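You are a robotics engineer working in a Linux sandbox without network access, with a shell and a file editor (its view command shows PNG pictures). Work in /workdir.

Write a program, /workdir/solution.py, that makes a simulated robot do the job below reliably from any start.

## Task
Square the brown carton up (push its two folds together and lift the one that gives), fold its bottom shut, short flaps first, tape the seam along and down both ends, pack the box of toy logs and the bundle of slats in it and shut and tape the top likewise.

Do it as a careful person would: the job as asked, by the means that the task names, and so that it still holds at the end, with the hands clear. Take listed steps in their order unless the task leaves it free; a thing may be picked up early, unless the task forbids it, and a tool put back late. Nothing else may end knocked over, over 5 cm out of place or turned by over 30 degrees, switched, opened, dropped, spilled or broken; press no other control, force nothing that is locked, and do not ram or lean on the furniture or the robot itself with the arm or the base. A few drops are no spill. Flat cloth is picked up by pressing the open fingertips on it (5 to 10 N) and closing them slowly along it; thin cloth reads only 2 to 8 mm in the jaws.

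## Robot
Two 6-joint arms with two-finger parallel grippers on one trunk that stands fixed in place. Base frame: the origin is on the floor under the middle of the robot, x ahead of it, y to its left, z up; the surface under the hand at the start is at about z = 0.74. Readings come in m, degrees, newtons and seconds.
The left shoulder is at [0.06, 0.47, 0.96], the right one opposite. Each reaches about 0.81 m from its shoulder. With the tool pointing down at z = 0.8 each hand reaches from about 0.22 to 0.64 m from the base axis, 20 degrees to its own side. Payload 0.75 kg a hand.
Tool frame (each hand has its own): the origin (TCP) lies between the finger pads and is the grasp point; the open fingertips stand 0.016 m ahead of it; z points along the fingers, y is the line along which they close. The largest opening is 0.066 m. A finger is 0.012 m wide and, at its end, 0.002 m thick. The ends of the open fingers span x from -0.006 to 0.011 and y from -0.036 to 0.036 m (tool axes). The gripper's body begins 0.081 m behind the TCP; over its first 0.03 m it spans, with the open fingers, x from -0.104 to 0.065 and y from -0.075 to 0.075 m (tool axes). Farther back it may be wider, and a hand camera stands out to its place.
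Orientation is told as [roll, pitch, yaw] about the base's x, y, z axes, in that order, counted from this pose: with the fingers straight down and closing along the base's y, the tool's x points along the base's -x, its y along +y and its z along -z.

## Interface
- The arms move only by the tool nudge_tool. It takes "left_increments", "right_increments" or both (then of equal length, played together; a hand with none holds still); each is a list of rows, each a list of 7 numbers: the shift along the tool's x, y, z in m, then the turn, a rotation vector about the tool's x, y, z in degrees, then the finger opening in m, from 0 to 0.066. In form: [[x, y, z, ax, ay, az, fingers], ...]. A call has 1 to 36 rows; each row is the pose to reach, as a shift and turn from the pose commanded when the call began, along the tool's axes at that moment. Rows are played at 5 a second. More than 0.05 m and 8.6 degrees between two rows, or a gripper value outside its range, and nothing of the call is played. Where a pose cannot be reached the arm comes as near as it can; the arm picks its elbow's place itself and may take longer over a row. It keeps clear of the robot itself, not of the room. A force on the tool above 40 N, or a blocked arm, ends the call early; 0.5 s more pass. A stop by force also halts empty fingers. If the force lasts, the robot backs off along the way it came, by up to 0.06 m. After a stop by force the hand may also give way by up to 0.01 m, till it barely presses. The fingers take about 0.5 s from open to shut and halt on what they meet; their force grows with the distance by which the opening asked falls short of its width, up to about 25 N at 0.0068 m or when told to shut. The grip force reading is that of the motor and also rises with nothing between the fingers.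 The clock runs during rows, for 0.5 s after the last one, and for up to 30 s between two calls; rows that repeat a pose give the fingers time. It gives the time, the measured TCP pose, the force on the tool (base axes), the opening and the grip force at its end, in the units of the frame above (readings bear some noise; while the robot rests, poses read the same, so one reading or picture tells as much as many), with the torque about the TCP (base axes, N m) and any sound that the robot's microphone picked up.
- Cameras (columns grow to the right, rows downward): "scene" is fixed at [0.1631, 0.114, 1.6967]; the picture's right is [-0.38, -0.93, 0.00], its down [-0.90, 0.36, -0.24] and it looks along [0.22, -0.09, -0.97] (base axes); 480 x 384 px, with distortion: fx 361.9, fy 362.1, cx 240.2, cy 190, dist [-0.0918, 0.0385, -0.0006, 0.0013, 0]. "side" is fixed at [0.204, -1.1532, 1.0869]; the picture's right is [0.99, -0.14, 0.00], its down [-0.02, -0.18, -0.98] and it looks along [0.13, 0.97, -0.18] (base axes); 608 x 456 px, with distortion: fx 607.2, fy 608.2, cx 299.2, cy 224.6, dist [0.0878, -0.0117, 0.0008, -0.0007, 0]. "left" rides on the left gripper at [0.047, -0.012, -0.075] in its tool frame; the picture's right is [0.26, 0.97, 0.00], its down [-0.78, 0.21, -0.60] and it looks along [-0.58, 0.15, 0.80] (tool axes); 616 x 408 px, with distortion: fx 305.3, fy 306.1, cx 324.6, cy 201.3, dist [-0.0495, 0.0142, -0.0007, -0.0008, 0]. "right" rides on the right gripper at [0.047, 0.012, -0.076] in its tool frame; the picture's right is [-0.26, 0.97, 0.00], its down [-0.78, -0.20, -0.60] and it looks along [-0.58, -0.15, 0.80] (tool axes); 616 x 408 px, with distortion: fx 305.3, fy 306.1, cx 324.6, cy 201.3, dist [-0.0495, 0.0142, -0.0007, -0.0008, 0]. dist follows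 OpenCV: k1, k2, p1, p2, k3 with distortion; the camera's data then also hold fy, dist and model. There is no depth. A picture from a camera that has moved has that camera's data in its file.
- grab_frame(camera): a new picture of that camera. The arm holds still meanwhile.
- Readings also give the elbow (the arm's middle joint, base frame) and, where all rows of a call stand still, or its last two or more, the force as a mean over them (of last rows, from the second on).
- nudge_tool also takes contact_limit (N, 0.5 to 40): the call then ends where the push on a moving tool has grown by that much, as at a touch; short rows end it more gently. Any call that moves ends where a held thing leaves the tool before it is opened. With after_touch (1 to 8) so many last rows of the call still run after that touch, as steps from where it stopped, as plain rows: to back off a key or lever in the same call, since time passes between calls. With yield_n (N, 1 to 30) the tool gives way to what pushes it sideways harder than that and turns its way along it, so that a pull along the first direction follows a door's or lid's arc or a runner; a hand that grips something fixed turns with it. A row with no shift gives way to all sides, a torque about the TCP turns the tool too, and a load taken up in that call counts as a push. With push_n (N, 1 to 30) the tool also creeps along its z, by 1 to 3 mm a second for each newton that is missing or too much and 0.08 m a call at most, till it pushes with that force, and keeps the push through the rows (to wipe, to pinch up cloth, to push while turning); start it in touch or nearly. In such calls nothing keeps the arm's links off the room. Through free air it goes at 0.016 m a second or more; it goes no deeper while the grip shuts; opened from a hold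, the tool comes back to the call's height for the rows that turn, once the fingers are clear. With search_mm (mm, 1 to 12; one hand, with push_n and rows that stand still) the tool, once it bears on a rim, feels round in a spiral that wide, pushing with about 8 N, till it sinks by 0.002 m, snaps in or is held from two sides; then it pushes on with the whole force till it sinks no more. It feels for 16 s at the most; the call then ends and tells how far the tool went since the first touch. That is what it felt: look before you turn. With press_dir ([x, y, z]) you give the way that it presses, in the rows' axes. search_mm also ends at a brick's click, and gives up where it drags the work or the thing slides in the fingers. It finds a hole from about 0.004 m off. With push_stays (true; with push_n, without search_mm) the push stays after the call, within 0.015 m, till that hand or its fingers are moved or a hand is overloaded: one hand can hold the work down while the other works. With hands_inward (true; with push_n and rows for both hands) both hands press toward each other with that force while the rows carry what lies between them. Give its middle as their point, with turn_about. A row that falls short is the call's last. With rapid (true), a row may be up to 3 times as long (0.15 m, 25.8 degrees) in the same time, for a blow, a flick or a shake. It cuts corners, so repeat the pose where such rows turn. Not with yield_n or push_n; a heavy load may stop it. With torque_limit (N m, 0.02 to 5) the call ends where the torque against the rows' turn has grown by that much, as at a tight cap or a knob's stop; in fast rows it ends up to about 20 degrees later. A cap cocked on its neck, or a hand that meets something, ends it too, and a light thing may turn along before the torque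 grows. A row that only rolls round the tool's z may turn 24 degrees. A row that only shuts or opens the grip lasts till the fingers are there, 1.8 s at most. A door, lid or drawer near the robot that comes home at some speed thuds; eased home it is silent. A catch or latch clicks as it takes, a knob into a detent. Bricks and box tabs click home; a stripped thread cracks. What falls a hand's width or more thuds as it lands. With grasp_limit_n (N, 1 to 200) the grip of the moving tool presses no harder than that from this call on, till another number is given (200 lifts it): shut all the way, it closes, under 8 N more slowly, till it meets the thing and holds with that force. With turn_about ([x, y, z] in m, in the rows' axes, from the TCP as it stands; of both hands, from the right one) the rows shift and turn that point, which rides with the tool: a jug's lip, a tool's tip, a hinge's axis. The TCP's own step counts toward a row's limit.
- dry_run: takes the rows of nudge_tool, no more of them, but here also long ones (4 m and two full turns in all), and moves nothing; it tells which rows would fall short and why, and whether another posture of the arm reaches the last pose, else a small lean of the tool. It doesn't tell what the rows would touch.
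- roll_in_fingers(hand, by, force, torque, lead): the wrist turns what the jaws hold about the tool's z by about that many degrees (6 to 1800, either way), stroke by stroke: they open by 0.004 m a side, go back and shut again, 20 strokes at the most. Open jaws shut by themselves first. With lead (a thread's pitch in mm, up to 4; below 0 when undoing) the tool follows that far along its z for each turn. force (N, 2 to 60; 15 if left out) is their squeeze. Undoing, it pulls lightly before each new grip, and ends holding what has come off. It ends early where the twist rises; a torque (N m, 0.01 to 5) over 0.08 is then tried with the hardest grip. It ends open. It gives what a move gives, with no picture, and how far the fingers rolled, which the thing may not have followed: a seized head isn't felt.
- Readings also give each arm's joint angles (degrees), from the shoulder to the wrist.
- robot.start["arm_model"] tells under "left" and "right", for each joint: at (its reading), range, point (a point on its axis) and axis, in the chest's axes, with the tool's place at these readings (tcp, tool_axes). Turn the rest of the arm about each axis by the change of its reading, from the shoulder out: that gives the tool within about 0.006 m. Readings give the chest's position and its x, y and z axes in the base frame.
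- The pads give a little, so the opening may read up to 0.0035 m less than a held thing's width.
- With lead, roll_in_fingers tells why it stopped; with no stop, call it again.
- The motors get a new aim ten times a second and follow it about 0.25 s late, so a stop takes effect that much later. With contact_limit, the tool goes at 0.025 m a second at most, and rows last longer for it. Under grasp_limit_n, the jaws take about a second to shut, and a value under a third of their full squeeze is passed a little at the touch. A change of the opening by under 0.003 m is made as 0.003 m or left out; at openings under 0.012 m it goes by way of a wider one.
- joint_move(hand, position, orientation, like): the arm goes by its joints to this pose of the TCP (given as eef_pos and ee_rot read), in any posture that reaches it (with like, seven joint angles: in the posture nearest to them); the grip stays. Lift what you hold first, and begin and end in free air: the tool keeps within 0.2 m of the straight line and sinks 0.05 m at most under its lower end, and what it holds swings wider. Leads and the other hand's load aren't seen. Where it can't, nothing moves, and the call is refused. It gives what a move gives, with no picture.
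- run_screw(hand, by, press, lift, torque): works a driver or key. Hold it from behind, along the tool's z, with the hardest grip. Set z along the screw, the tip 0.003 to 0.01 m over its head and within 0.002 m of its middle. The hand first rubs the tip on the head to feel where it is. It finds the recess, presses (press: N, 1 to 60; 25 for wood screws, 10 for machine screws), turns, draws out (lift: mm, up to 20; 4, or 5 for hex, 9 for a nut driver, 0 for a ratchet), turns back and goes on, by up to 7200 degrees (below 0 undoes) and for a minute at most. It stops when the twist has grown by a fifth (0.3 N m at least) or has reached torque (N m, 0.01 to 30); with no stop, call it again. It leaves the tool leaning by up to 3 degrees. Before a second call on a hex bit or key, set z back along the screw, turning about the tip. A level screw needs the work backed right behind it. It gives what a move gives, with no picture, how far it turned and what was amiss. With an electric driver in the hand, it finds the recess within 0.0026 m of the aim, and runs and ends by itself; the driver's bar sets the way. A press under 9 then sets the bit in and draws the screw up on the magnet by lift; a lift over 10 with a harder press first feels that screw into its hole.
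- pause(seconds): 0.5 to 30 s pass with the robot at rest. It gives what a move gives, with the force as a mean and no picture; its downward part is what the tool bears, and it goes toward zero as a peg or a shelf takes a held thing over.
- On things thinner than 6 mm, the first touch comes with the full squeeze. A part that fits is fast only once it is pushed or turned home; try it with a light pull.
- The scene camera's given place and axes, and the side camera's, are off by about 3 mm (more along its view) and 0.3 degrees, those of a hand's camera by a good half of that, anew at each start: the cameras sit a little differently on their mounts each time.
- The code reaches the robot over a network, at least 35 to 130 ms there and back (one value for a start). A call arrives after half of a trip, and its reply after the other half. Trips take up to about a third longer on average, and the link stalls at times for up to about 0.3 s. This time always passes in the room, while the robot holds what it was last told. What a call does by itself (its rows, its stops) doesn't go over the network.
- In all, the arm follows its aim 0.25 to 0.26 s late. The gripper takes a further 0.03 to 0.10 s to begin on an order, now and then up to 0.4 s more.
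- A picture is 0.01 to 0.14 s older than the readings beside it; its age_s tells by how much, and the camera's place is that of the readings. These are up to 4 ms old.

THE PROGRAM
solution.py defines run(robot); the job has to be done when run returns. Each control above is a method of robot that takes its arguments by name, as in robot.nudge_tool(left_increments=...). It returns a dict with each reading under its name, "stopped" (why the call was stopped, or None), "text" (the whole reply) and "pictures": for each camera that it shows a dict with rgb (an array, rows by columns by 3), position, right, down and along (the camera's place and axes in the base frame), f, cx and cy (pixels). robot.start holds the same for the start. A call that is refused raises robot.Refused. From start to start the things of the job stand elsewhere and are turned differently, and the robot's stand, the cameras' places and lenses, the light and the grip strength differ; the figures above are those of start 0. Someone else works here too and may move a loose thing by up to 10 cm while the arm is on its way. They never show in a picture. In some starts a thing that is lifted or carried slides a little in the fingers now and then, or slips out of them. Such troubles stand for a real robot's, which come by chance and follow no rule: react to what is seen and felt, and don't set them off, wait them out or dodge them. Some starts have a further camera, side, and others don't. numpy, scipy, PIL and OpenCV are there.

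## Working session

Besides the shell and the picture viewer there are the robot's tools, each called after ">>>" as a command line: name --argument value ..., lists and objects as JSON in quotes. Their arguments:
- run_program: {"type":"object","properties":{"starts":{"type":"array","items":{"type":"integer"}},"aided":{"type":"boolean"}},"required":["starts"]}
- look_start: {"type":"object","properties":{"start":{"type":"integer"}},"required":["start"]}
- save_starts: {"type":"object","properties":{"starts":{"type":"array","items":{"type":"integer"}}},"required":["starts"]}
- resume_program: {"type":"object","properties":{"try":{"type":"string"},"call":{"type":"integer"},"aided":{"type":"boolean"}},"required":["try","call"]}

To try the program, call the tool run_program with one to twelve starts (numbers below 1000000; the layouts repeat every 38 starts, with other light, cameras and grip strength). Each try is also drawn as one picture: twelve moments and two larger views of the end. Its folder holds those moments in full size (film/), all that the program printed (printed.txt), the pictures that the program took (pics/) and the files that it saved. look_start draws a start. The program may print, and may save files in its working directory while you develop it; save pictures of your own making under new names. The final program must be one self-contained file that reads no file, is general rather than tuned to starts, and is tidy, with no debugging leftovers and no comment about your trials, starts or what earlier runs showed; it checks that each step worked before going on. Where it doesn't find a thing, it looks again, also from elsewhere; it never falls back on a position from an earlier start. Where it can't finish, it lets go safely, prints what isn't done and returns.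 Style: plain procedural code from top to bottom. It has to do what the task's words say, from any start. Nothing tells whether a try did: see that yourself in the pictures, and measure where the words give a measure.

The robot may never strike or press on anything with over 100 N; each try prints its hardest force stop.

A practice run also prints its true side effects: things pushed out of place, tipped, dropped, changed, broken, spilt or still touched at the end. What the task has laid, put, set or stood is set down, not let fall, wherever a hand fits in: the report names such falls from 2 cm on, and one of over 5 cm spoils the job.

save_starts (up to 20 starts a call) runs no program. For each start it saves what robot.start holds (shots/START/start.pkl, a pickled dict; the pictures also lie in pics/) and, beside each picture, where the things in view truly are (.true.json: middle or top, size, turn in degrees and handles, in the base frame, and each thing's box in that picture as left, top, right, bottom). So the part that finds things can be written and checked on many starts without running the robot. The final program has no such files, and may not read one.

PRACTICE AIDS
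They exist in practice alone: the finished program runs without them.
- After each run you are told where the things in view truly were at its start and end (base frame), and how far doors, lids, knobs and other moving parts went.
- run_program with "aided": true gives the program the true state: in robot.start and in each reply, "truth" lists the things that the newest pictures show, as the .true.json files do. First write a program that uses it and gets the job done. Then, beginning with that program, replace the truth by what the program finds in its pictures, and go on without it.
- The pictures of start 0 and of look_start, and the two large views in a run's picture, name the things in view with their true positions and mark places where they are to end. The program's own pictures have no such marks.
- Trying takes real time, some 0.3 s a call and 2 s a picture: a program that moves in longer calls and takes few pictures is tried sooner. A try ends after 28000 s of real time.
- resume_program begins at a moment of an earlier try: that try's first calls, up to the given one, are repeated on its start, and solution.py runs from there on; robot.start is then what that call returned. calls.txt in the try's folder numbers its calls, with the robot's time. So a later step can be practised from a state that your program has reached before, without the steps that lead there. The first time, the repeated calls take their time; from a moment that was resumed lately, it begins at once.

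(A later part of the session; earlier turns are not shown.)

```bash
cd /workdir && sed -n 1,420p src/job.py
```

```text
TIP_FRONT, TIP_END, TIP_BACK = (np.array([x, 0, 0.016]) for x in (-0.003, 0.0045, 0.008))
ROLLER = np.array([0.2325, -0.0345, 0])
GUN_WIDTH = 0.022
GUN_MIDDLE = np.array([0.094, 0.018, 0])
GUN_GRIP = (np.array([0.036, 0, -0.011]), aim(0, 55, 180))
GUN_HANGING = (GUN_GRIP[0], turn(Y, -13.5) @ GUN_GRIP[1])
GUN_UPRIGHT = np.array([[0, 0, 1.0], [0, 1, 0], [-1, 0, 0]])
GUN_ALOFT = (0, -8, 85, 0, 70)
FOOT_SLIDE = ([20, 75], [0, 45])
PACKING_PLACE = (np.array([0.367, -0.09, TABLE]), 116)


def spot(box, along, across=0, height=0):
    """A point given in mm to the left of, behind and above the reference point of a carton (point, heading)."""
    return box[0] + (level(box[1]) * along + level(box[1] - 90) * across + UP * height) / 1000


def inward(h, box):
    return box[1] + 90 - 90 * SIDE[h]


def from_end(h, box, along, across, height, opening=66, dip=45, part=TIP_BACK):
    """A hand that comes from its own end of the carton, its fingertips that many mm from the middle."""
    return at(spot(box, -SIDE[h] * along, across, height), aim(inward(h, box), dip), part, opening / 1000)


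def raised(box, z):
    return np.array([box[0][0], box[0][1], z]), box[1]


def partway(a, b, t):
    return a[0] + (b[0] - a[0]) * t, a[1] + (b[1] - a[1]) * t


def apart(a, b, distance, angle):
    return np.linalg.norm((a[0] - b[0])[:2]) > distance or abs(wrap(a[1] - b[1], 180)) > angle


def get_ready(path):
    """Takes both hands to the start of their paths and makes sure that the carton is still where it was."""
    for h in HANDS:
        jump(h, *path(h))
    box = S["carton"]
    *point, heading = locate([look(camera) for camera in CAMERAS], box.parts, box[1] + np.arange(-30, 31, 10), (*box[0][:2], box[1]))
    if apart((np.array([*point, TABLE]), heading), box, 0.014, 7):
        raise Unfinished("the carton has been moved")


def folding_pose(h, flat, wall, squeeze=0, press=0, gap=0):
    """Where a hand has its fold when the short walls have risen to the given angle.

    The left hand backs its fold near the table. The right fingertips sit in the notch of theirs and press along the
    wall, which keeps the carton's foot from sliding."""
    cos, sin, _ = level(wall)
    slide = np.interp(wall, *FOOT_SLIDE)
    if h == "left":
        dip = np.interp(wall, [10, 60, 90], [72, 64, 42])
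        along, height = 103 + 4 * sin - slide, 12 * level(dip)[0] - 1 + np.interp(wall, [60, 90], [0, 26])
    else:
        dip = np.interp(wall, [20, 90, 138], [66, 70, 80])
        along, height = 103 + 140 * cos + 3 * sin + slide, 140 * sin + np.interp(wall, [12, 45], [0, 2])
    inwards = SIDE[h] * level(flat[1])
    return (*from_end(h, flat, along + gap, 0, height, 55, dip, TIP_FRONT),
            squeeze * inwards + (h == "right") * press * (cos * inwards - sin * UP))


def squaring_path(h, flat, start=2):
    walls = [wall for wall in (20, 60, 90, 138)[:4 - (h == "left")] if wall > start]
    path = [folding_pose(h, flat, start, gap=12), *(folding_pose(h, flat, wall) for wall in walls)]
    return [shifted(path[0], UP * 0.1), *path]


def can_square(flat, spare):
    """Whether both arms get through squaring up and standing up a carton that lies there."""
    standing = standing_paths((spot(flat, -52), flat[1] + 2))
    return all(clearance(hand_points(squaring_path(h, flat))) > 0.002 * spare
               and reaches(h, squaring_path(h, flat), 1 + spare) and reaches(h, standing[h], 1 + spare) for h in HANDS)


def dragging_pose(h, flat, height, newtons=0):
    return pressing(at(spot(flat, -70 - SIDE[h] * 100, 0, height), aim(SIDE[h] * 70, 60), TIP_END, 0.0), newtons)


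def better_place(flat):
    """The nearest free place where the flat carton can be worked on."""
    shifts = (0, -0.02, 0.02, -0.04, 0.04, -0.07, 0.07, -0.11, 0.11)
    options = [(np.hypot(dx, dy) + 0.001 * abs(by), (spot(flat, -70) + [dx, dy, 0] + 0.07 * level(flat[1] + by), flat[1] + by))
               for dx in shifts for dy in shifts for by in np.array([0, 0.5, 1]) * (92 - flat[1])]
    for _, goal in sorted(options, key=lambda option: option[0]):
        outline = np.array([spot(goal, along, across, 5) for along in range(-245, 106, 25) for across in range(-115, 116, 23)])
        if goal[0][0] > S["work"][0][0] and clearance(outline) > 0 and can_square(goal, 4):
            return goal
    raise Unfinished("there is no room to square the carton up")


def drag_flat(flat, goal):
    pose = dragging_pose
    get_ready(lambda h: [pose(h, flat, 120), pose(h, flat, 12), pose(h, goal, 12)])
    both(lambda h: pose(h, flat, 30), step=0.02)
    both(lambda h: pose(h, flat, 12, 6), step=0.006)
    both(lambda h: [pose(h, partway(flat, goal, t), 12, 6) for t in (0.25, 0.5, 0.75, 1)], step=0.008)
    both(lambda h: pose(h, goal, 120), step=0.02)


def open_tube(tube):
    """Pushes the two folds together, lifts the right one and bends the creases over until they stay square."""
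    def fold(*states):
        both(lambda h: [folding_pose(h, flat, *state) for state in states], step=0.005)
        return np.linalg.norm(where("left", TIP_FRONT) - where("right", TIP_FRONT))
    start = 2 if tube.wall < 12 else tube.wall
    flat = (spot(tube, np.interp(start, *FOOT_SLIDE)), tube[1])
    get_ready(lambda h: squaring_path(h, flat, start))
    both(lambda h: shifted(folding_pose(h, flat, start, gap=12), UP * 0.02))
    span = fold((start, 0, 0, 12), (start,), (start, 12 if start < 20 else 4))
    if start < 12 and not any(fold((15, squeeze)) < span - 0.0017 for squeeze in (16, 20, 24)):
        fold((2, 10), (2, 0, 0, 12))
        raise Unfinished("the folds of the carton don't give")
    fold(*(state for state in ((20, 15), (30, 10), (45, 5, 4), (60, 3, 8), (75, 2, 12), (90, 2, 12)) if state[0] > start))
    move(left=from_end("left", flat, 145, 0, 170, 66, 45), step=0.02)
    move(right=[folding_pose("right", flat, wall, 0, 12) for wall in (100, 110, 120, 130, 138)], step=0.005)
    move(right=[shifted(folding_pose("right", flat, wall, gap=gap), UP * 0.004)
                for wall, gap in ((138, 0), (125, 4), (110, 8), (90, 12), (75, 15))], step=0.008)
    move(right=shifted(folding_pose("right", flat, 75, gap=30), UP * 0.06), step=0.02)


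def clamp_pose(h, box, spin, dip, gap):
    """The shut left hand is a pivot on its end wall; the open right hand is spun about the carton's long axis."""
    if h == "left":
        axes = aim(min(box[1] - 180, -80), np.interp(box[0][2] - TABLE, [0.06, 0.11], [38, 30]), 45)
        return at(spot(box, 112 + gap), axes, TIP_END, 0.0)
    axes = turn(level(box[1]), spin) @ aim(inward(h, box), dip)
    return at(spot(box, -109 - gap - 5.5 * abs(np.sin(np.radians(dip)))), axes, TIP_END, OPEN)


def carrying_paths(start, goal, spins, dips, lift, swerve=0, squeeze=12):
    """For each hand: down beside the carton, onto its end wall, up, round and down to the goal, and away."""
    paths = {}
    for h in HANDS:
        before, after = clamp_pose(h, start, spins[0], dips[0], 25), clamp_pose(h, goal, spins[1], dips[1], 25)
        paths[h] = [shifted(before, UP * 0.14), before, clamp_pose(h, start, spins[0], dips[0], -squeeze)]
        for t in np.linspace(0, 1, 13):
            point, heading = partway(start, goal, t)
            box = raised((point, heading + swerve * np.sin(np.pi * t)), lift)
            paths[h].append(clamp_pose(h, box, np.interp(t, [0, 1], spins), np.interp(t, [0, 1], dips), -squeeze))
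        paths[h] += [clamp_pose(h, goal, spins[1], dips[1], -squeeze), after,
                     shifted(clamp_pose(h, goal, spins[1], dips[1], 25), UP * 0.2)]
    return paths


def carry(paths):
    """Clamps the carton between its end walls, takes it along the paths and sets it down."""
    get_ready(paths.get)
    both(lambda h: paths[h][1], step=0.02)
    both(lambda h: paths[h][2], step=0.005)
    both(lambda h: paths[h][3:-3], step=0.012, swing=5)
    both(lambda h: paths[h][-3:-1], step=0.006)
    both(lambda h: paths[h][-1], step=0.025)


def standing_paths(tube):
    point, heading = S["work"]
    goal = (spot((point + X * 0.006, heading), 0, 15, 114), heading - 4)
    return carrying_paths(raised(tube, TABLE + 0.089), goal, (30, 120), (32, -38), TABLE + 0.18, -5)


def square_up():
    """Opens the flat carton into a square tube and stands that on end, bottom up."""
    if find_carton(survey(), INVERTED):
        return True
    tube = seek_carton()
    for name in PARTS:
        note_thing(name, seek(name, find_thing, name))
    if tube.wall > 70:
        carry(standing_paths((spot(tube, -75 / np.tan(np.radians(tube.wall))), tube[1])))
    elif tube.wall > 12 or can_square(tube, 0):
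        open_tube(tube)
    else:
        drag_flat(tube, better_place(tube))


def turn_over():
    """Turns the carton onto its taped bottom."""
    if S["turned"]:
        return bool(seek_carton(UPRIGHT))
    box = seek_carton(INVERTED)
    if apart(box, S["work"], 0.03, 10):
        return slide(box, S["work"], INVERTED)
    start, goal = raised(box, TABLE + 0.111), raised(PACKING_PLACE, TABLE + 0.054)
    carry(carrying_paths(start, goal, (182, -2), (-40, 40), TABLE + 0.195, -6))
    S["turned"] = True


def slide(box, goal, top):
    height = TABLE + (0.112 if top == INVERTED else 0.06)
    carry(carrying_paths(raised(box, height), raised(goal, height), (0, 0), (42, 42), height, squeeze=4))


def astride(h, lid, finger, along, across, height, roll, opening, newtons=0, dip=45):
    """A hand astride the long flap on its left, placed by its inner (-1) or outer (1) fingertip."""
    part = np.array([0.008 if finger < 0 else 0.002, finger * opening / 2000, 0.016])
    point = spot(lid, -SIDE[h] * along, -SIDE[h] * across, height)
    return pressing(at(point, aim(inward(h, lid), dip, roll), part, opening / 1000), newtons)


def fold_short_flaps(lid, depth):
    """Pushes each short flap in with two fingertips, which also keeps the carton square."""
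    def path(*rows):
        return lambda h: [pressing(from_end(h, lid, along, 0, z, 56), newtons) for along, z, newtons in rows]
    get_ready(lambda h: [*path((160, 110, 0), (135, 50, 0))(h), astride(h, lid, -1, 89, 32, -10, 90, 66)])
    both(path((135, 50, 0)), step=0.02)
    both(path((107, 50, 0), (87, 42, 0), (77, 24, 1), (77, 5, 4), (82, -depth, 7)), step=0.006)
    both(path((82, 10, 0), (100, 35, 0), (135, 50, 0)), step=0.012)


def fold_long_flaps(lid):
    """One finger of each hand keeps a short flap down while the other rolls a long flap over it."""
    def path(finger, *rows):
        return lambda h: [astride(h, lid, finger, *row) for row in rows]
    both(path(-1, (135, 34, 50, 0, 66), (100, 34, 40, 0, 66), (86, 32, 24, 15, 66)), step=0.015)
    both(path(-1, (86, 32, 5, 25, 66, 2), (89, 32, -10, 30, 66, 10), (89, 32, -10, 40, 66, 20)), step=0.006)
    both(path(-1, (89, 32, -8, 55, 66, 22), (89, 32, -7, 65, 66, 22), (89, 32, -6, 75, 62, 22), (89, 32, -6, 90, 52, 22)),
         step=0.003, swing=3)
    for h in HANDS[::-1]:
        move(**{h: path(1, (54, 33, 29, 90, 54, 9, 56), (57, 34, 28, 90, 60, 6, 65), (62, 35, 24, 90, 66, 6, 72))(h)},
             step=0.004, swing=3)
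        move(**{h: astride(h, lid, 1, 62, 34, 2, 90, 66, 14, 74)}, step=0.005)
    move(left=[astride("left", lid, 1, 62, 36, 45, 90, 66, 0, 74), astride("left", lid, 1, 70, 36, 75, 90, 66, 0, 65),
               from_end("left", lid, 70, 12, 75, dip=50), from_end("left", lid, 60, 12, 50, dip=50)], step=0.015)
    move(left=[from_end("left", lid, 58, 10, 25, dip=50), pressing(from_end("left", lid, 58, 3, 2, dip=50), 14)], step=0.006)
    move(right=[astride("right", lid, 1, 62, 34, 30, 90, 66, 0, 74), astride("right", lid, 1, 160, 32, 100, 90, 66, 0, 60)], step=0.015)


def hold_flaps(lid):
    """Presses long flaps that have sprung up down again, with a finger of the left hand on each."""
    path = [from_end("left", lid, along, 0, z, dip=50) for along, z in ((90, 130), (60, 60), (58, 25), (58, 2))]
    get_ready({"left": path, "right": [LOOKOUTS[0]["right"]]}.get)
    move(left=path[1], step=0.015)
    move(left=[path[2], pressing(path[3], 14)], step=0.006)


def gun_pose(lid, along, height, lean, across=0):
    """The tool pose for the gun's roller at that place over the seam, its handle leaning ahead by lean degrees."""
    grip, axes = S["gun"]
    gun = turn(UP, lid[1] + 90) @ turn(X, lean) @ GUN_UPRIGHT
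    return spot(lid, along, across, height) + gun @ (grip - ROLLER), gun @ axes


def handle_pose(gun, grip):
    return gun[0] + turn(UP, gun[1]) @ grip[0], turn(UP, gun[1]) @ grip[1]


def gun_path(gun, grip):
    """Down to the gun's handle; the hand comes in turned, since the wrist can't follow the arm's own plane here."""
    for twist in (0, -4, 4, -8, 8, -12, 12):
        for lead in (-20, 20):
            hold = handle_pose((gun[0], gun[1] + twist), grip)
            path = [shifted(handle_pose((gun[0], gun[1] + twist + lead), grip), UP * 0.18), shifted(hold, UP * 0.04), hold]
            if reaches("right", path, 4):
                return path
    raise Unfinished("the right hand can't reach the tape gun's place")


def roll_aloft(*poses):
    """Gets to the first pose by way of a posture in which the wrist is free to roll with the gun in hand."""
    q = posture("right", poses)
    if q is None:
        raise Unfinished("the right hand can't take the tape gun along its way")
    if abs(q[5] - S["goal"]["right"][5]) > 90:
        glide("right", np.array([*GUN_ALOFT, S["goal"]["right"][5]]))
        glide("right", np.array([*GUN_ALOFT, q[5]]))
    jump("right", *poses)


def holds(h, width):
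    return abs(S["width"][h] - width) < 0.005


def take_gun():
    """Picks the tape gun up by its handle; after a miss or a slip it looks again."""
    gun = S["gun_place"]
    for _ in range(5):
        path = gun_path(gun, GUN_GRIP)
        move(right=(None, None, OPEN))
        roll_aloft(*path)
        gun, expected = find_thing([look("right"), look("scene")], GUN), gun
        if gun is None:
            break
        if apart(gun, expected, 0.02, 10):
            continue
        S["gun_home"], path = S["gun_home"] or gun, gun_path(gun, GUN_GRIP)
        roll_aloft(*path)
        try:
            move(right=path[1:], step=0.014)
            move(right=[(*path[2], 0.0)] * 4)
            if holds("right", GUN_WIDTH):
                S["gun"], S["load"]["right"] = GUN_HANGING, GUN_GRIP[1].T @ (GUN_MIDDLE - GUN_GRIP[0])
                move(right=[path[1], path[0], shifted(path[0], UP * 0.1)], step=0.014)
        except Unfinished as trouble:
            print(f"Trouble with the tape gun: {trouble}")
        if holds("right", GUN_WIDTH):
            return
        S["load"]["right"] = None
        move(right=[(None, None, OPEN)] * 3 + [shifted(S["cmd"]["right"], UP * 0.04), path[0]], step=0.014)
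        swing_to("right", S["goal"]["right"])
    raise Unfinished("the tape gun can't be picked up")


def note_grip():
    """Sees from outside how the gun sits in the fingers."""
    def grip(along, aside, deep, pivot, pry):
        return GUN_HANGING[0] + [along, aside, deep], turn(Y, pivot) @ turn(UP, -pry) @ GUN_HANGING[1]

    def build(*values):
        point, axes = grip(*values)
        axes = S["at"]["right"][1] @ axes.T
        return placed([*GUN_PARTS, ("card", drum(*ROLLER[:2] * 1000, 13, (-24, 24)))], S["at"]["right"][0] - axes @ point, axes)
    if not holds("right", GUN_WIDTH):
        raise Unfinished("the tape gun is no longer held")
    S["gun"] = grip(*fit([look("scene"), look("left")], build, [(0, 0, 0, pivot, 0) for pivot in (0, -8, 8)],
                         [0.005, 0.002, 0.003, 3, 2], [0.008, 0.002, 0.003, 5, 1]))


def lay_gun_down():
    """Puts the gun back where it lay; held level, it hangs with its handle against the palm."""
    path = gun_path(S["gun_home"], (S["gun"][0], GUN_HANGING[1]))
    roll_aloft(shifted(path[0], UP * 0.1), *path)
    move(right=path[:2], step=0.016)
    move(right=shifted(path[2], UP * 0.002), step=0.005)
    S["load"]["right"], S["gun"] = None, GUN_HANGING
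    move(right=[(*path[2], OPEN)] * 3 + path[1::-1], step=0.016)
    roll_aloft(LOOKOUTS[0]["right"])


def side_hold(lid, height):
    return at(spot(lid, 35, 56, height), aim(lid[1] + 132, 50), TIP_BACK, 0.0)


def taping_path(lid):
    return [gun_pose(lid, *row) for row in
            ((-175, 60, -25), (-145, -40, -48), (-110, 10, -25), (100, 0, -10), (116, 0, 65), (104, -44, 65))]


def tape_seam(lid):
    """Rolls tape up the right end, along the seam and down the left end, and cuts it there."""
    def roll(*rows, **options):
        S["heard"] = ""
        move(right=[gun_pose(lid, *row) for row in rows], **{"step": 0.005, "swing": 3, **options})
    roll_aloft(*taping_path(lid))
    note_grip()
    roll((-160, 10, -40), (-145, -40, -48), step=0.015, swing=4)
    note_grip()
    roll((-108, -40, -48))
    roll((-108, -15, -48), (-108, 5, -45), (-108, 17, -35))
    roll((-106, 24, -28), (-98, 24, -20), (-92, 12, -14), (-86, 2, -10), (-80, -2, -10), (-5, -2, -10))
    if "rip" not in S["heard"]:
        raise Unfinished("the tape hasn't taken hold")
    move(left=[from_end("left", lid, 60, 0, 30), from_end("left", lid, 80, 30, 40, 0), side_hold(lid, 40)], step=0.012, swing=5)
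    move(left=side_hold(lid, -20), step=0.006)
    roll((90, -2, -10))
    roll((106, 0, 0), (116, -2, 10), (117, -4, 25), (116, 0, 65))
    roll((110, -2, 65), (106, -44, 65))
    if "rip" not in S["heard"]:
        roll((108, -10, 65), (99, -10, 65), (99, -44, 65))
    roll((106, -43, 45), (108, -43, 30))
    roll((135, -38, 22), (140, 50, 15), step=0.01)
    move(right=[gun_pose(lid, 60, 80, 0), gun_pose(lid, -170, 90, -20)], step=0.025)
    note_grip()
    move(left=[side_hold(lid, 40), from_end("left", lid, 170, 0, 120, 66, 50)], step=0.02)


def close_side(top):
    """Folds the upper flaps shut, the short ones first, and tapes their seam."""
    box = seek_carton(top)
    if box.flaps.min() > 70:
        return True
    lid = raised(box, TABLE + top / 1000)
    if apart(box, S["work"], 0.018, 8) or not reaches("right", taping_path((lid[0], lid[1] - 2)), 4):
        return slide(box, S["work"], top)
    note_thing(GUN, find_thing(survey(), GUN) or S["gun_place"])
    if box.flaps[:2].min() < 30:
        fold_short_flaps(lid, 12 if top == INVERTED else 3)
        fold_long_flaps(lid)
    else:
        hold_flaps(lid)
    jump("right", LOOKOUTS[0]["right"])
    box = find_carton([look("scene"), look("right")], top)
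    if box is None or box.flaps[:2].min() < 70:
        raise Unfinished("the long flaps aren't down")
    take_gun()
    tape_seam(raised(box, lid[0][2] + 0.002))
    lay_gun_down()


def splay_flaps():
    """Bends the two long flaps outwards, so that a hand fits between them."""
    def pose(h, angle, radius=56, newtons=0):
        sin, cos = np.sin(np.radians(angle)), np.cos(np.radians(angle))
        return (*from_end(h, lid, 0, -SIDE[h] * (72 + radius * sin - 5 * cos), radius * cos + 4 * sin, 0, 56, TIP_END),
                -SIDE[h] * newtons * level(lid[1] - 90))
    box = seek_carton(UPRIGHT)
    if box.flaps[:2].max() < -8:
        return True
    if apart(box, PACKING_PLACE, 0.03, 12):
        return slide(box, PACKING_PLACE, UPRIGHT)
    lid = raised(box, TABLE + UPRIGHT / 1000)
    get_ready(lambda h: [from_end(h, lid, 150, -SIDE[h] * 50, 150, 0, 56), pose(h, -20, 110), pose(h, 45)])
    both(lambda h: [from_end(h, lid, 0, -SIDE[h] * 50, z, 0, 56, TIP_END) for z in (110, 54)], step=0.015)
    both(lambda h: [pose(h, 0), *(pose(h, angle, 56, 4) for angle in (15, 30, 47))], step=0.005)
    both(lambda h: [pose(h, angle) for angle in (25, -5)], step=0.01)
    both(lambda h: [from_end(h, lid, along, -SIDE[h] * 60, z, 0, 56, TIP_END) for along, z in ((0, 110), (190, 160))], step=0.02)


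def picking_path(name, thing, way_in):
    """The left hand's poses above one of the goods, in front of it and on it, or None where it can't get there."""
    options = []
    for heading in (thing[1], thing[1] + 180):
        hold = at(raised(thing, TABLE + SIZES[name][2] - 0.014)[0] + level(heading) * 0.004, aim(heading, 59), TIP_END)
        above = shifted(hold, UP * 0.18 - 0.05 * unit(hold[0] - shoulder("left")))
```

```bash
cd /workdir && sed -n 420,560p src/job.py; echo ------; cat src/dev.py
```

```text
        above = shifted(hold, UP * 0.18 - 0.05 * unit(hold[0] - shoulder("left")))
        path = [above, shifted(hold, -0.11 * hold[1][:, 2]), hold, shifted(hold, UP * 0.05), above]
        room = clearance(hand_points(path), name)
        if room > 0 and reaches("left", path + way_in):
            options.append((gap(hold, way_in[-1])[1] - 4000 * min(room, 0.02), path))
    return min(options, key=lambda option: option[0])[1] if options else None


def drag_goods(name, thing, way_in):
    """Draws one of the goods over the table with a fingertip, to where the left hand can take it."""
    def pose(point, height, newtons=0):
        return pressing(at(point + UP * height, aim(heading_of(point - shoulder("left")) - 18, 47), TIP_END, 0.0), newtons)

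    def merit(goal):
        outline = np.array([spot(goal, along * SIZES[name][0], 0, -10) for along in range(-500, 501, 100)])
        free = clearance(outline, name) > SIZES[name][1] / 2 + 0.005
        return 2 * free + (picking_path(name, goal, way_in) is not None) - np.linalg.norm(goal[0] - top[0])
    top = raised(thing, TABLE + SIZES[name][2])
    goals = [(np.array([x, y, top[0][2]]), thing[1]) for x in (0.36, 0.41, 0.46, 0.51) for y in (0.13, 0.17)]
    way = max((goal for goal in goals if apart(goal, top, 0.03, 90)), key=merit)[0] - top[0]
    start = top[0] - 0.007 * unit(way)
    end = start + unit(way) * min(np.linalg.norm(way), 0.12)
    above = pose(start - 0.05 * unit(start - shoulder("left")), 0.16)
    jump("left", above, pose(start, 0), pose(end, 0))
    move(left=pose(start, 0.02), step=0.02)
    move(left=[pose(start, 0, 5), pose(end, 0, 5)], step=0.006)
    move(left=pose(end, 0.2), step=0.02)


def pack(name, floor):
    """Takes one of the goods from the table and sets it down in the carton, on what lies there that many mm high."""
    box = seek_carton(UPRIGHT)
    if seen_inside(survey(), box, name):
        S["packed"].append(name)
        S["things"].pop(name)
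        return True
    if apart(box, PACKING_PLACE, 0.03, 12):
        return slide(box, PACKING_PLACE, UPRIGHT)
    rest = floor + SIZES[name][2] * 1000 - 14
    way_in = [from_end("left", box, along, 0, z, 0, 59, TIP_END) for along, z in
              ((110, 215), (30, 205), (-24, 140), (-24, rest + 25), (-24, rest))]
    S["things"]["carton"] = (spot(box, 0, 0, 82), turn(UP, box[1]), np.array([0.22, 0.15, 0.164]))
    S["things"]["flaps"] = (spot(box, 0, 0, 145), turn(UP, box[1]), np.array([0.21, 0.185, 0.035]))
    goods = {key: note_thing(key, seek(key, find_thing, key)) for key in SIZES if key not in S["packed"]}
    path = picking_path(name, goods[name], way_in)
    if path is None:
        return drag_goods(name, goods[name], way_in)
    jump("left", (*path[0], OPEN), *path, *way_in)
    move(left=path[1])
    seen = find_thing([look("left"), look("scene")], name)
    if seen is None or apart(seen, goods[name], 0.015, 8):
        raise Unfinished(f"the {name} has been moved")
    path = picking_path(name, seen, way_in) or path
    move(left=between(path[1], path[2], 0.6), step=0.02)
    move(left=path[2], step=0.008)
    move(left=[(*path[2], 0.0)] * 4)
    width = S["width"]["left"]
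    S["way_back"] = path[::-1][:3]
    if width < SIZES[name][2] - 0.005:
        raise Unfinished(f"the fingers have missed the {name}")
    move(left=[*path[3:], *way_in[:2]], step=0.02, swing=6)
    if not holds("left", width):
        raise Unfinished(f"the {name} has slipped")
    move(left=way_in[2:4], step=0.012, swing=3)
    move(left=shifted(way_in[-1], -UP * 0.003), step=0.006)
    S["way_back"], loose = None, min(width + 0.017, OPEN)
    move(left=[(*way_in[-1][:2], loose)] * 3 + [(*pose[:2], loose) for pose in way_in[-2::-1]], step=0.016, swing=4)


def get_bearings():
    """Calibrates arms and cameras and chooses the place for taping, near the table's front edge."""
    calibrate()
    note_casts(survey())
    x = max(0.362, table_front(survey()) + 0.095)
    S.update(work=(np.array([x, np.interp(x, [0.362, 0.395], [-0.138, -0.145]), TABLE]), 134),
             gun=GUN_HANGING, gun_home=None, turned=False)
    return True


def lift_clear(h):
    """Draws a hand back and up, as far as the arm allows."""
    p, axes = S["cmd"][h]
    back = (p - 0.015 * axes[:, 2] * [1, 1, 0] + 0.015 * UP, axes)
    for height, pull in ((1.06, 0), (1.06, 0.05), (1.0, 0.05), (1.0, 0.1), (0.95, 0.1)):
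        up = shifted(back, UP * max(height - back[0][2], 0) + pull * unit((shoulder(h) - p) * [1, 1, 0]))
        if follow(h, S["goal"][h], [S["cmd"][h], back, up]) is not None:
            return move(**{h: [back, up]}, step=0.015)


def let_go():
    """After a trouble: puts back what the hands hold and takes them clear of the work."""
    for h in HANDS[::-1]:
        lift_clear(h)
    if S["load"]["right"] is not None and S["width"]["right"] > 0.01:
        lay_gun_down()
    if S["way_back"] and S["width"]["left"] > 0.01:
        jump("left", *S["way_back"])
        move(left=[*S["way_back"], *[(None, None, OPEN)] * 3, *S["way_back"][::-1]], step=0.012)
    S["load"]["right"] = S["way_back"] = None


def achieve(step, *args):
    """Repeats a step, which looks first and then acts, until it finds that there is nothing left to do."""
    for _ in range(8):
        try:
            if step(*args):
                return True
        except (Unfinished, S["robot"].Refused) as trouble:
            print(f"Trouble: {trouble}")
            for _ in range(3):
                try:
                    let_go()
                    break
                except (Unfinished, S["robot"].Refused) as trouble:
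                    print(f"Trouble while letting go: {trouble}")
    return False


STEPS = (("calibrating", get_bearings),
         ("squaring the carton up", square_up),
         ("shutting and taping its bottom", close_side, INVERTED),
         ("turning it over", turn_over),
         ("spreading its top flaps", splay_flaps),
         ("packing the toy logs", pack, LOGS, 8),
         ("packing the slats", pack, SLATS, 50),
         ("shutting and taping its top", close_side, UPRIGHT))


def run(robot):
    begin(robot)
    for k, (_, step, *args) in enumerate(STEPS):
        if not achieve(step, *args):
            print("Not done:", ", ".join(words for words, *_ in STEPS[k:]))
            return
    print("The carton is packed, shut and taped.")
------
import json as _js, pickle as _pk, base64 as _b64, copy as _copy, traceback as _tb
np.set_printoptions(precision=4, suppress=True, linewidth=200)
_LOG = []
_OUT = open('log.txt', 'w')
def print(*a, end='\n'):
    _OUT.write(' '.join(map(str, a)) + end); _OUT.flush()
TRUTH = {}
def mm(v): return np.round(np.asarray(v) * 1000).astype(int)
class _Proxy:
    def __init__(s, robot, n0):
        s._r = robot; s._n = n0; s.start = robot.start; s.Refused = robot.Refused; s._pend = None; s._last = None
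        s._truth(robot.start)
    def _truth(s, r):
        if 'truth' in r:
            TRUTH['_new'] = sorted(set([t['name'] for t in r['truth']] + (TRUTH.get('_new', []) if s._last == 'grab_frame' else [])))
            for t in r['truth']: TRUTH[t['name']] = t
    def _snap(s):
        if _LOG: _LOG[-1]['S'] = _copy.deepcopy({k: v for k, v in S.items() if k != 'robot' and not k.startswith('_')})
    def _flush(s):
        if s._pend is None: return
        n, name, kw, r = s._pend; s._pend = None
        o = f"#{n} t{r['time_s']:.0f}"
        for h in HANDS:
            if h + '_increments' in kw or kw.get('hand') == h or name == 'pause':
                p = S['at'][h][0]
                o += f" | {h[0]} {mm(p)} e{mm(p-S['cmd'][h][0])} a{gap(S['at'][h],S['cmd'][h])[1]:.1f} F{np.round(r[h+'_ft_force']).astype(int)} w{r[h+'_gripper_width']*1000:.1f}"
        known = ('time_s', 'left_', 'right_', 'chest', 'left joints', 'right joints', 'stops so far')
        ex = [l for l in r['text'].split('\n') if not l.startswith(known)]
        print(o.replace('  ', ' ').replace('[ ', '['), *ex)
    def __getattr__(s, name):
        def f(**kw):
            s._snap(); s._flush()
            s._n += 1
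            try: r = getattr(s._r, name)(**kw)
            except s.Refused as e:
                print(f'#{s._n} REFUSED {name} {e}'); raise
            s._truth(r); s._last = name
            for c, pc in r.get('pictures', {}).items():
                cv2.imwrite(f'p{s._n:04d}_{c}.png', pc['rgb'][..., ::-1])
                _js.dump({k: (np.asarray(v).tolist()) for k, v in pc.items() if k != 'rgb'}, open(f'p{s._n:04d}_{c}.json', 'w'))
            _LOG.append(dict(n=s._n, name=name, kw=kw, reply={k: v for k, v in r.items() if k not in ('pictures',)}))
            if 'time_s' in r: s._pend = (s._n, name, kw, r)
            return r
        return f
def say(*a):
    S['robot']._flush(); print(*a)
def tr(tag=''):
    o = tag + ' '
    sh = {'front': 'F', 'back': 'B', 'left': 'L', 'right': 'R', 'bottom': 'b', 'top': 't', 'wall': 'w', 'flap': ''}
    for n in sorted(TRUTH.get('_new', []), key=lambda n: n.split()[-2:][::-1] + n.split()[2:3]):
        t = TRUTH[n]
        if 'now' in t and n.startswith('brown'): o += ''.join(sh[w] for w in n.split()[2:]) + f"={t[chr(110)+chr(111)+chr(119)]:g} "
    for n in ('brown carton', 'red tape gun'):
        if n in TRUTH.get('_new', []):
            t = TRUTH[n]; o += f"| {n[-6:]} {t['centre']} y{t['yaw']} t{t['tilt']} "
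    say(o)
def snap(*cams):
    for c in cams or ('side',):
        look(c)
    tr(f"  pic {S['robot']._n}")
def run(robot):
    px = _Proxy(robot, _RESUME[0] if _RESUME else 0)
    try:
        if _RESUME:
            S.update(_pk.loads(_b64.b64decode(_RESUME[1]))); S['robot'] = px
        else:
            begin(px)
        start(); experiment()
    except Exception:
        px._flush(); print(_tb.format_exc())
    finally:
        px._snap(); px._flush()
        _pk.dump(_LOG, open('log.pkl', 'wb'))
OFFS = {2: ([0.08,0.19,-0.11,0.01,-0.07,2.12], [1.21,0.06,0.32,-4.25,-0.16,-0.96]),
        4: ([-1.57,-0.16,0.01,4.88,-0.73,-1.43], [-0.9,0.17,-0.2,1.37,0.14,2.24]),
        23: ([-0.01,-0.15,0.35,1.36,-0.97,1.38], [0.68,0.05,0.16,-3.13,1.49,-1.79])}
def known(s):
    for h, o in zip(HANDS, OFFS[s]): set_offsets(h, np.array(o))
CAM={'left':(np.array([0.047,-0.012,-0.075]),unit([-0.58,0.15,0.80])),'right':(np.array([0.047,0.012,-0.076]),unit([-0.58,-0.15,0.80]))}
def view(h,target,R,dist,*g):
    o,a=CAM[h]; return (np.array(target)-R@(o+a*dist),R,*g)
def ang(tag=''):
    o=''
    for n in sorted(TRUTH['_new'],key=lambda n:n.split()[-2:][::-1]):
        if n.endswith('flap') or n.endswith('left wall'): o+=' '+''.join(w[0] for w in n.split()[2:4])+'=%.0f'%TRUTH[n]['now']
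    return o
def watch(tag,lid=None):
    if not WATCH: return
    look(WATCH); 
    if lid is None: tr(f"  pic {S['robot']._n} {tag}")
    else:
        t=TRUTH['red tape gun']; hp=np.array(t['handles'][0]); R=S['at']['right'][1]@S['gun'][1].T
        d=R.T@(np.array(t['centre'])-hp); pry=heading_of(d)-10.8; piv=np.degrees(np.arctan2(d[2],d[0]))
        G=R@turn(UP,pry)@turn(Y,-piv); c,yaw=lid; f=lambda p:mm([(p-c)@level(yaw),(p-c)@level(yaw-90),(p-c)[2]])
        lean=np.degrees(np.arctan2(-G[:,0]@level(yaw),-G[2,0]))
        tr(f"  pic {S['robot']._n} roller {f(hp+G@ROLLER)} read {f(S['at']['right'][0]+R@(ROLLER-S['gun'][0]))} lean {lean:.0f} pry {pry:.0f} piv {piv:.0f}")
WATCH='scene'
def tr(tag=''):
    if not TRUTH: return
    o=tag+ang()
    for k,v in ((' lt=-0',''),(' rt=-0',''),(' lt=0',''),(' rt=0',''),(' ft=0',''),(' bt=0',''),(' ft=-0',''),(' bt=-0',''),(' lb=90',''),(' rb=90',''),(' fb=90',''),(' bb=90','')): o=o.replace(k,v)
    c=carton()
    if c: o+=f" | C{mm(c[0])} y{c[1]:.0f}"
    say(o)
def carton():
    N=TRUTH.get('_new',[]); g=lambda n,k='centre':np.array(TRUTH[n][k],float)
    if 'brown carton' in N and 'brown carton back wall' in N:
        c=(g('brown carton')+g('brown carton back wall'))/2
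        ax=[g(n,'axis') for n in N if n.endswith('flap') and ('front' in n or 'back' in n)]
        if ax: return c,heading_of(ax[0])%180
    if 'brown carton left wall' in N and 'brown carton right wall' in N:
        a,b=g('brown carton left wall'),g('brown carton right wall'); return (a+b)/2,heading_of(a-b)%180
def find_carton(views,shape,guess=None):
    say(f"  FIND {shape} pics {S['robot']._n-len(views)+1}-{S['robot']._n}"+others()); tr('    ')
    if shape=='flat':
        t=TRUTH['brown carton']; return np.array([*t['centre'][:2],TABLE]),t['yaw']%180
    c=carton()
    if c and shape=='lying': c=(np.array(TRUTH['brown carton']['centre'])+(c[0]-TRUTH['brown carton']['centre']),c[1])
    return (np.array([c[0][0],c[0][1],TABLE]),c[1]) if c else guess
_WAS={}
def others():
    o=''
    for n in ('box of toy logs','bundle of slats','red tape gun','carton leaflet'):
        if n in TRUTH:
            t=TRUTH[n]; v=np.array([*mm(t['centre']),t['yaw'],t['tilt']]).astype(int)
            if n not in _WAS or np.abs(v-_WAS[n]).max()>3: o+=f' {n.split()[-1]}{v}'; _WAS[n]=v
    return o
def find_goods(views,name):
    o=others()
    if o: say('  ',o)
    t=TRUTH[name]; return np.array(t['centre']),t['yaw']
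def find_gun(views):
    o=others()
    if o: say('  ',o)
    t=TRUTH['red tape gun']; return np.array(t['handles'][0]),t['yaw']
def gun_in_hand():
    look('scene'); look('right'); t=TRUTH['red tape gun']; p,Rt=S['at']['right']; R=Rt@S['gun'][1].T; hp=np.array(t['handles'][0])
    d=R.T@(np.array(t['centre'])-hp); pry=heading_of(d)-10.8; piv=np.degrees(np.arctan2(d[2],d[0]))
    if 'red tape gun' not in TRUTH['_new'] or abs(pry)>30: say('  gun unseen'); return S['gun']
    G=R@turn(UP,pry)@turn(Y,-piv); say('  gun pry %.1f piv %.1f'%(pry,piv),mm(G.T@(p-hp))); return G.T@(p-hp),G.T@Rt
def start(): S["mount"].setdefault("side",np.zeros(6))
```

```bash
cd /workdir && for f in tools/build.py tools/fake.py tools/fakeall.sh tools/env.py tools/sum.py tools/data.py tools/ev.py tools/show.py; do echo "#### $f"; cat $f; done; ls tools; ls runs | tail -30; df -h . | tail -1
```

```text
#### tools/build.py
import sys,pickle,base64,glob,os
# build.py exp.py [try call]
src=''.join(open(f).read() for f in open('src/parts').read().split())
res='None'
if len(sys.argv)>2:
    d=glob.glob(f'runs/{int(sys.argv[2]):03d}_*')[0] if sys.argv[2].isdigit() else 'runs/'+sys.argv[2]
    L=pickle.load(open(d+'/log.pkl','rb'))
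    n=int(sys.argv[3]) if len(sys.argv)>3 else L[-1]['n']
    e=[x for x in L if x['n']==n][0]
    res=repr((n,base64.b64encode(pickle.dumps(e['S'])).decode()))
    open('.resume','w').write(os.path.basename(d)[:3])
    print('resume',os.path.basename(d),n)
open('solution.py','w').write(src+f'_RESUME={res}\n'+open('src/dev.py').read()+open(sys.argv[1]).read())
compile(open('solution.py').read(),'solution.py','exec')
#### tools/fake.py
"""kinematic stand-in: runs solution.py's job with idealised finders on the layouts given"""
import sys,os,pickle,numpy as np
sys.path.insert(0,"/workdir/tools"); from lay import layout
from scipy.spatial.transform import Rotation as Rot
src=open('solution.py').read(); D='/tmp/fake'+''.join(sys.argv[1:2]); os.makedirs(D,exist_ok=True); os.chdir(D)
def one(n):
    st=pickle.load(open(f'/workdir/shots/{n}/start.pkl','rb')); G={}; exec(compile(src,'solution.py','exec'),G); S=G['S']; msg=[]
    T={**layout(2),'red tape gun':layout(8)['red tape gun'],**layout(n)}; T.update(pickle.load(open('/workdir/tools/extra.pkl','rb')).get(n,{}) if os.path.exists('/workdir/tools/extra.pkl') else {})
    class Ref(Exception): pass
    class F:
        Refused=Ref; start=st; t=0
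        def rep(s,**new):
            r=dict(time_s=s.t,stopped=None,text='')
            for h in G['HANDS']:
                if h in new: q=new[h][0]; q=q+G['sag'](h,q); w=new[h][1]
                else: q=S['joints'][h]; w=S['width'][h]
                if w==0 and h=='right': w=0.022
                p,R=G['forward'](h,q)
                r.update({h+'_eef_pos':p,h+'_ee_rot':Rot.from_matrix(R@G['TOOL_DOWN']).as_euler('xyz',degrees=True),h+'_joint angles':np.insert(q,2,0),h+'_ft_force':np.zeros(3),h+'_gripper_width':w,'heard':'rip, snap'})
            return r
        def nudge_tool(s,**k):
            new={}
            for h in G['HANDS']:
                if h+'_increments' in k:
                    p,R=S['sent'][h]; q=S['joints'][h]; last=np.zeros(7); rows=np.array(k[h+'_increments'])
                    for r in rows:
                        if np.linalg.norm(r[:3]-last[:3])>0.05 or (Rot.from_rotvec(last[3:6],degrees=True).inv()*Rot.from_rotvec(r[3:6],degrees=True)).magnitude()>np.radians(8.6): msg.append(f'ROW TOO LONG {h}')
                        last=r; m=G['inverse'](h,p+R@r[:3],R@Rot.from_rotvec(r[3:6],degrees=True).as_matrix(),q)
                        if np.abs(m-q).max()>30: msg.append(f"fast {h[0]} {who()} {np.abs(m-q).max():.0f}")
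                        q=m
                    new[h]=(q,r[6])
            s.t+=0.2*len(rows)+0.6; return s.rep(**new)
        def joint_move(s,hand,position,orientation,like):
            if who() not in('calibrate','stand_up','survey','turn_over','slide_to_work'): msg.append(f"swing {hand[0]} {who()} {np.abs(np.delete(like,2)-S['joints'][hand]).max():.0f}")
            s.t+=2; return s.rep(**{hand:(G['inverse'](hand,np.array(position),Rot.from_euler('xyz',orientation,degrees=True).as_matrix()@G['TOOL_DOWN'],np.delete(like,2)),S['width'][hand])})
        def grab_frame(s,camera): return dict(pictures={camera:st['pictures'][camera]})
    def who():
        import inspect
        return [f.function for f in inspect.stack(0) if f.filename=='solution.py' and f.function not in('f','play','move','both','jump','swing_to','get_ready','carry','roll','roll_aloft','glide')][0]
    def fit(v):
        S['_cal']=(0,{}); t=T['carton leaflet']; ax=G['turn'](G['UP'],t['yaw']+90)@G['LEAFLET_AXES']
        S['things']['leaflet']=(np.array(t['centre'])+ax[:,2]*-0.02,ax,np.array([.44,.33,.1])); return True
    def fc(v,shape,guess=None):
        if shape=='flat': t=T['brown carton']; return np.array([*t['centre'][:2],0.74]),t['yaw']%180
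        if shape=='lying' and 'tube' not in T: T['tube']=(G['spot'](guess,-5),guess[1]+2)
        return T['tube'] if shape=='lying' else G['raised'](guess,0.74)
    df,dg=G['drag_flat'],G['drag_goods']
    def drag_flat(a,b): msg.append(f"DRAG flat {G['mm'](b[0]-a[0])[:2]} {b[1]-a[1]:.0f}"); df(a,b); T['brown carton']=dict(centre=b[0],yaw=b[1])
    def drag_goods(n,t,w):
        mv=G['move']; P=[]
        def rec(*a,**k): mv(*a,**k); P.append(S['cmd']['left'][0])
        G['move']=rec; dg(n,t,w); G['move']=mv; d=(P[-2]-P[-3])*[1,1,0]
        msg.append(f"DRAG {n[-5:]} {G['mm'](d[:2])}"); G['TRUTH'][n]=dict(G['TRUTH'][n],centre=t[0]+d)
    g,R=G['GUN_GRIP']
    G.update(fit_errors=fit,find_carton=fc,drag_flat=drag_flat,drag_goods=drag_goods,watch=lambda*a:None,gun_in_hand=lambda:(g,G['turn'](G['Y'],-13.5)@R))
    G['cv2']=type('c',(),dict(vars(G['cv2']),imwrite=lambda*a:0))
    G['TRUTH'].update(T); G['TRUTH']['_new']=[]
    f=F(); G['run'](f); t=open('log.txt').read()
    print(n,'t%.0f'%f.t,[l for l in t.split('\n') if l.startswith('==')][-1:] if 'Traceback' in t else 'ok',t[t.index('Traceback'):][-(700 if len(sys.argv)==2 else 90):] if 'Traceback' in t else '',*dict.fromkeys(msg),sep='; ')
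for n in sys.argv[1:] or range(38): one(int(n))
#### tools/fakeall.sh
cd /workdir; export OMP_NUM_THREADS=1 OPENBLAS_NUM_THREADS=1; (python3 tools/fake.py $(seq 0 18) > /tmp/f1 & python3 tools/fake.py $(seq 19 37) > /tmp/f2; wait); cat /tmp/f1 /tmp/f2 | cut -c1-200 | grep -v '^$' | grep -v 'ok; $'
#### tools/env.py
import sys,pickle,os,numpy as np
sys.path.insert(0,'/workdir/tools')
from lay import layout
np.set_printoptions(precision=3,suppress=True,linewidth=200)
G=globals()
exec(''.join(open('/workdir/'+f).read() for f in open('/workdir/src/parts').read().split()))
class R0: start=pickle.load(open('/workdir/shots/2/start.pkl','rb'))
def setup(n):
    begin(R0); T={**layout(2),'red tape gun':layout(8)['red tape gun'],**layout(n)}
    if os.path.exists('/workdir/tools/extra.pkl'): T.update(pickle.load(open('/workdir/tools/extra.pkl','rb')).get(n,{}))
    t=T['carton leaflet']; ax=turn(UP,t['yaw']+90)@LEAFLET_AXES
    S['things']['leaflet']=(np.array(t['centre'])+ax[:,2]*-0.02,ax,np.array([.44,.33,.1]))
    G['find_goods']=lambda v,name:(np.array(T[name]['centre']),T[name]['yaw']); G['find_gun']=lambda v:(np.array(T['red tape gun']['handles'][0]),T['red tape gun']['yaw'])
    note_things(None); S['work']=(np.array([0.362,-0.13,TABLE]),132); S['gun']=(GUN_GRIP[0],turn(Y,-13.5)@GUN_GRIP[1])
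    t=T['brown carton']; return T,(np.array([*t['centre'][:2],0.74]),t['yaw']%180)
def near(points):
    d={n:(np.abs((points-c)@a)-s/2).max(1).min() for n,(c,a,s) in S['things'].items()}; k=min(d,key=d.get); return '%s%d'%(k[-5:],d[k]*1000)
def room(h,path):
    q=posture(h,path,-1)
    if q is None: return 'X'
    w=follow(h,q,path); m=np.minimum(w-JOINT_LOW,JOINT_HIGH-w).min(0); P=[forward(h,x) for x in w]; pts=hand_points(P)
    return 'q%d:%d v%d span%d deck%d'%(m.argmin()+1,m.min(),np.abs(np.diff(w,axis=0)).max(),606-1000*max(np.linalg.norm(p-HAND*R[:,2]-shoulder(h)) for p,R in P),np.maximum(pts[:,0]-0.175,pts[:,2]-0.83).min()*1000)
#### tools/sum.py
import sys,glob,re
for d in sorted(glob.glob(f'/workdir/runs/{int(sys.argv[1]):03d}_*'),key=lambda d:int(d.split('start')[1])):
    L=open(d+'/log.txt').read().split('\n'); st=[l[3:] for l in L if l.startswith('==')]
    print(d.split('_')[-1],[l for l in L if l.startswith('cal')][:1],len(st),st[-1:],*[l[:150] for l in L if l.startswith(('!!','DONE','Not')) or 'REFUSED' in l or re.match(r'\w*Error',l)])
#### tools/data.py
"""offline data set: views + truth at each FIND of the runs given"""
import sys,pickle,os,re,glob,json,numpy as np,cv2
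np.set_printoptions(precision=3,suppress=True,linewidth=200)
G=globals()
exec(''.join(open('/workdir/'+f).read() for f in open('/workdir/src/parts').read().split()))
def load_view(d,e):
    f=glob.glob(f"{d}/p{e['n']:04d}_*.png")[0]; cam=f[:-4].split('_')[-1]; pc=json.load(open(f[:-4]+'.json')); pc['rgb']=cv2.imread(f)[...,::-1].copy()
    class R:
        def grab_frame(s,camera): return dict(pictures={camera:pc})
    S.update(e['S']); S['robot']=R(); S['mount'].setdefault('side',np.zeros(6)); v=look(cam); v['n']=e['n']; return v
_L={}
def log(d):
    if d not in _L: _L[d]={e['n']:e for e in pickle.load(open(d+'/log.pkl','rb'))}
    return _L[d]
def truth_at(d,a,b):
    T={}; new=set()
    for n,e in log(d).items():
        if n>b: break
        for t in e['reply'].get('truth',[]):
            T[t['name']]=t
            if n>=a: new.add(t['name'])
    T['_new']=new; return T
def finds(pat,shape=None):
    for d in sorted(glob.glob('/workdir/runs/'+pat)):
        for m in re.finditer(r'FIND (\w+) pics (\d+)-(\d+)',open(d+'/log.txt').read()):
            if shape is None or m[1] in shape.split():
                a,b=int(m[2]),int(m[3]); yield os.path.basename(d),m[1],a,b
def case(d,a,b):
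    d='/workdir/runs/'+d; L=log(d)
    return [load_view(d,L[n]) for n in range(a,b+1) if L[n]['name']=='grab_frame'],truth_at(d,a,b)
def tile(ims,cols,size=(400,280),path='/workdir/v/a.png'):
    out=[]
    for im in ims:
        k=min(size[0]/im.shape[1],size[1]/im.shape[0]); r=cv2.resize(im,None,fx=k,fy=k,interpolation=cv2.INTER_AREA if k<1 else cv2.INTER_LINEAR)
        if r.ndim==2: r=np.dstack([r]*3)
        c=np.zeros((size[1],size[0],3),np.uint8); c[:r.shape[0],:r.shape[1]]=r[:size[1],:size[0]]; out.append(c)
    while len(out)%cols: out.append(out[0]*0)
    cv2.imwrite(path,np.vstack([np.hstack(out[i:i+cols]) for i in range(0,len(out),cols)])[...,::-1])
def label(im,t):
    im=im.copy(); cv2.putText(im,t,(5,22),0,0.7,(0,0,0),4); cv2.putText(im,t,(5,22),0,0.7,(255,255,0),2); return im
def mm(v): return np.round(np.asarray(v)*1000).astype(int)
#### tools/ev.py
import sys,time; sys.path.insert(0,'/workdir/tools')
from data import *
CAST={}
def views_of(d,a,b):
    if d not in CAST:
        F=next(finds(d)); V,T=case(d,*F[2:]); S['cast']={}; note_casts(V); CAST[d]=S['cast']
    V,T=case(d,a,b); S['cast']=CAST[d]; return V,T
def true_carton(T,shape):
    N=T['_new']; g=lambda n,k='centre':np.array(T[n][k],float)
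    now=lambda *ns:next((T[n]['now'] for n in ns if n in N),np.nan)
    wall=now('brown carton left wall','brown carton right wall')
    if shape in('flat','lying'):
        if 'brown carton' not in N: return None
        return np.array([*g('brown carton')[:2],T['brown carton']['yaw']%180,wall])
    s='bottom' if shape in('standing','sealed') else 'top'
    fl=[now(f'brown carton {k} {s} flap') for k in('front','back')]+[now(f'brown carton left {s} flap',f'brown carton right {s} flap')]
    ax=[g(n,'axis') for n in N if n.endswith('flap') and ('front' in n or 'back' in n)]
    if 'brown carton' in N and 'brown carton back wall' in N and ax: c=(g('brown carton')+g('brown carton back wall'))/2; y=heading_of(ax[0])%180
    elif 'brown carton left wall' in N and 'brown carton right wall' in N: a,b=g('brown carton left wall'),g('brown carton right wall'); c=(a+b)/2; y=heading_of(a-b)%180
    else: return None
    return np.array([*c[:2],y,wall,*fl])
def draw(v,parts,col=(255,0,255)):
    im=v['rgb'].copy()
    for _,c in parts: cv2.polylines(im,[cv2.convexHull((project(v,c)*16).astype(np.int32))],True,col,1,cv2.LINE_AA,4)
    return im
def agree(V,parts):
    A=agreement(V,parts); return ' '.join('%s%d/%d/%d'%(v['camera'][0],100*r[1]/max(r[0],1),100*r[2]/max(r[0],1),100*r[4]/max(r[3],1)) for v,r in zip(V,A))
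#### tools/show.py
import sys,glob,os
sys.path.insert(0,os.path.dirname(__file__))
from mont import mont
# show.py run [cols scale] [first last] [cam]
d=glob.glob(f'runs/{int(sys.argv[1]):03d}_*')[0] if sys.argv[1].isdigit() else 'runs/'+sys.argv[1]
cols=int(sys.argv[2]) if len(sys.argv)>2 else 3; sc=float(sys.argv[3]) if len(sys.argv)>3 else 0.8
a,b=(int(sys.argv[4]),int(sys.argv[5])) if len(sys.argv)>5 else (0,99999)
cam=sys.argv[6] if len(sys.argv)>6 else '*'
fs=[f for f in sorted(glob.glob(d+f'/p[0-9]*_{cam}.png')) if a<=int(os.path.basename(f)[1:5])<=b]
crop=tuple(map(int,sys.argv[7].split(','))) if len(sys.argv)>7 else None
mont(fs,'v/a.png',cols,sc,[os.path.basename(f)[1:-4] for f in fs],crop)
build.py
cal.pkl
col.py
data.py
design.py
env.py
ev.py
ev1.py
ev2.py
ev3.py
ev4.py
fake.py
fakeall.sh
fk.py
front.json
front.py
geo.py
goods.py
kin.py
lay.py
leaf.py
leaf2.py
leaf3.py
leafref.png
lg.sh
load.py
mont.py
o1.py
pick.py
place.py
plan.py
reach1.py
reach2.py
servo.py
servo2.py
servo3.py
servo4.py
show.py
srch.py
srch10.py
srch11.py
srch2.py
srch3.py
srch4.py
srch5.py
srch6.py
srch7.py
srch8.py
srch9.py
stiff.py
stiff2.py
sum.py
tab.py
tcal.py
top.py
063_start2
064_start2
065_start2
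066_start2
066_start23
067_start0
067_start1
067_start10
067_start15
067_start18
067_start28
067_start32
067_start33
067_start4
067_start5
067_start6
067_start9
068_start0
069_start0
070_start0
071_start0
072_start0
073_start0
074_start0
075_start0
076_start0
077_start5
078_start5
079_start5
080_start32
/dev/vda        252G  3.7G   78G   5% /
```

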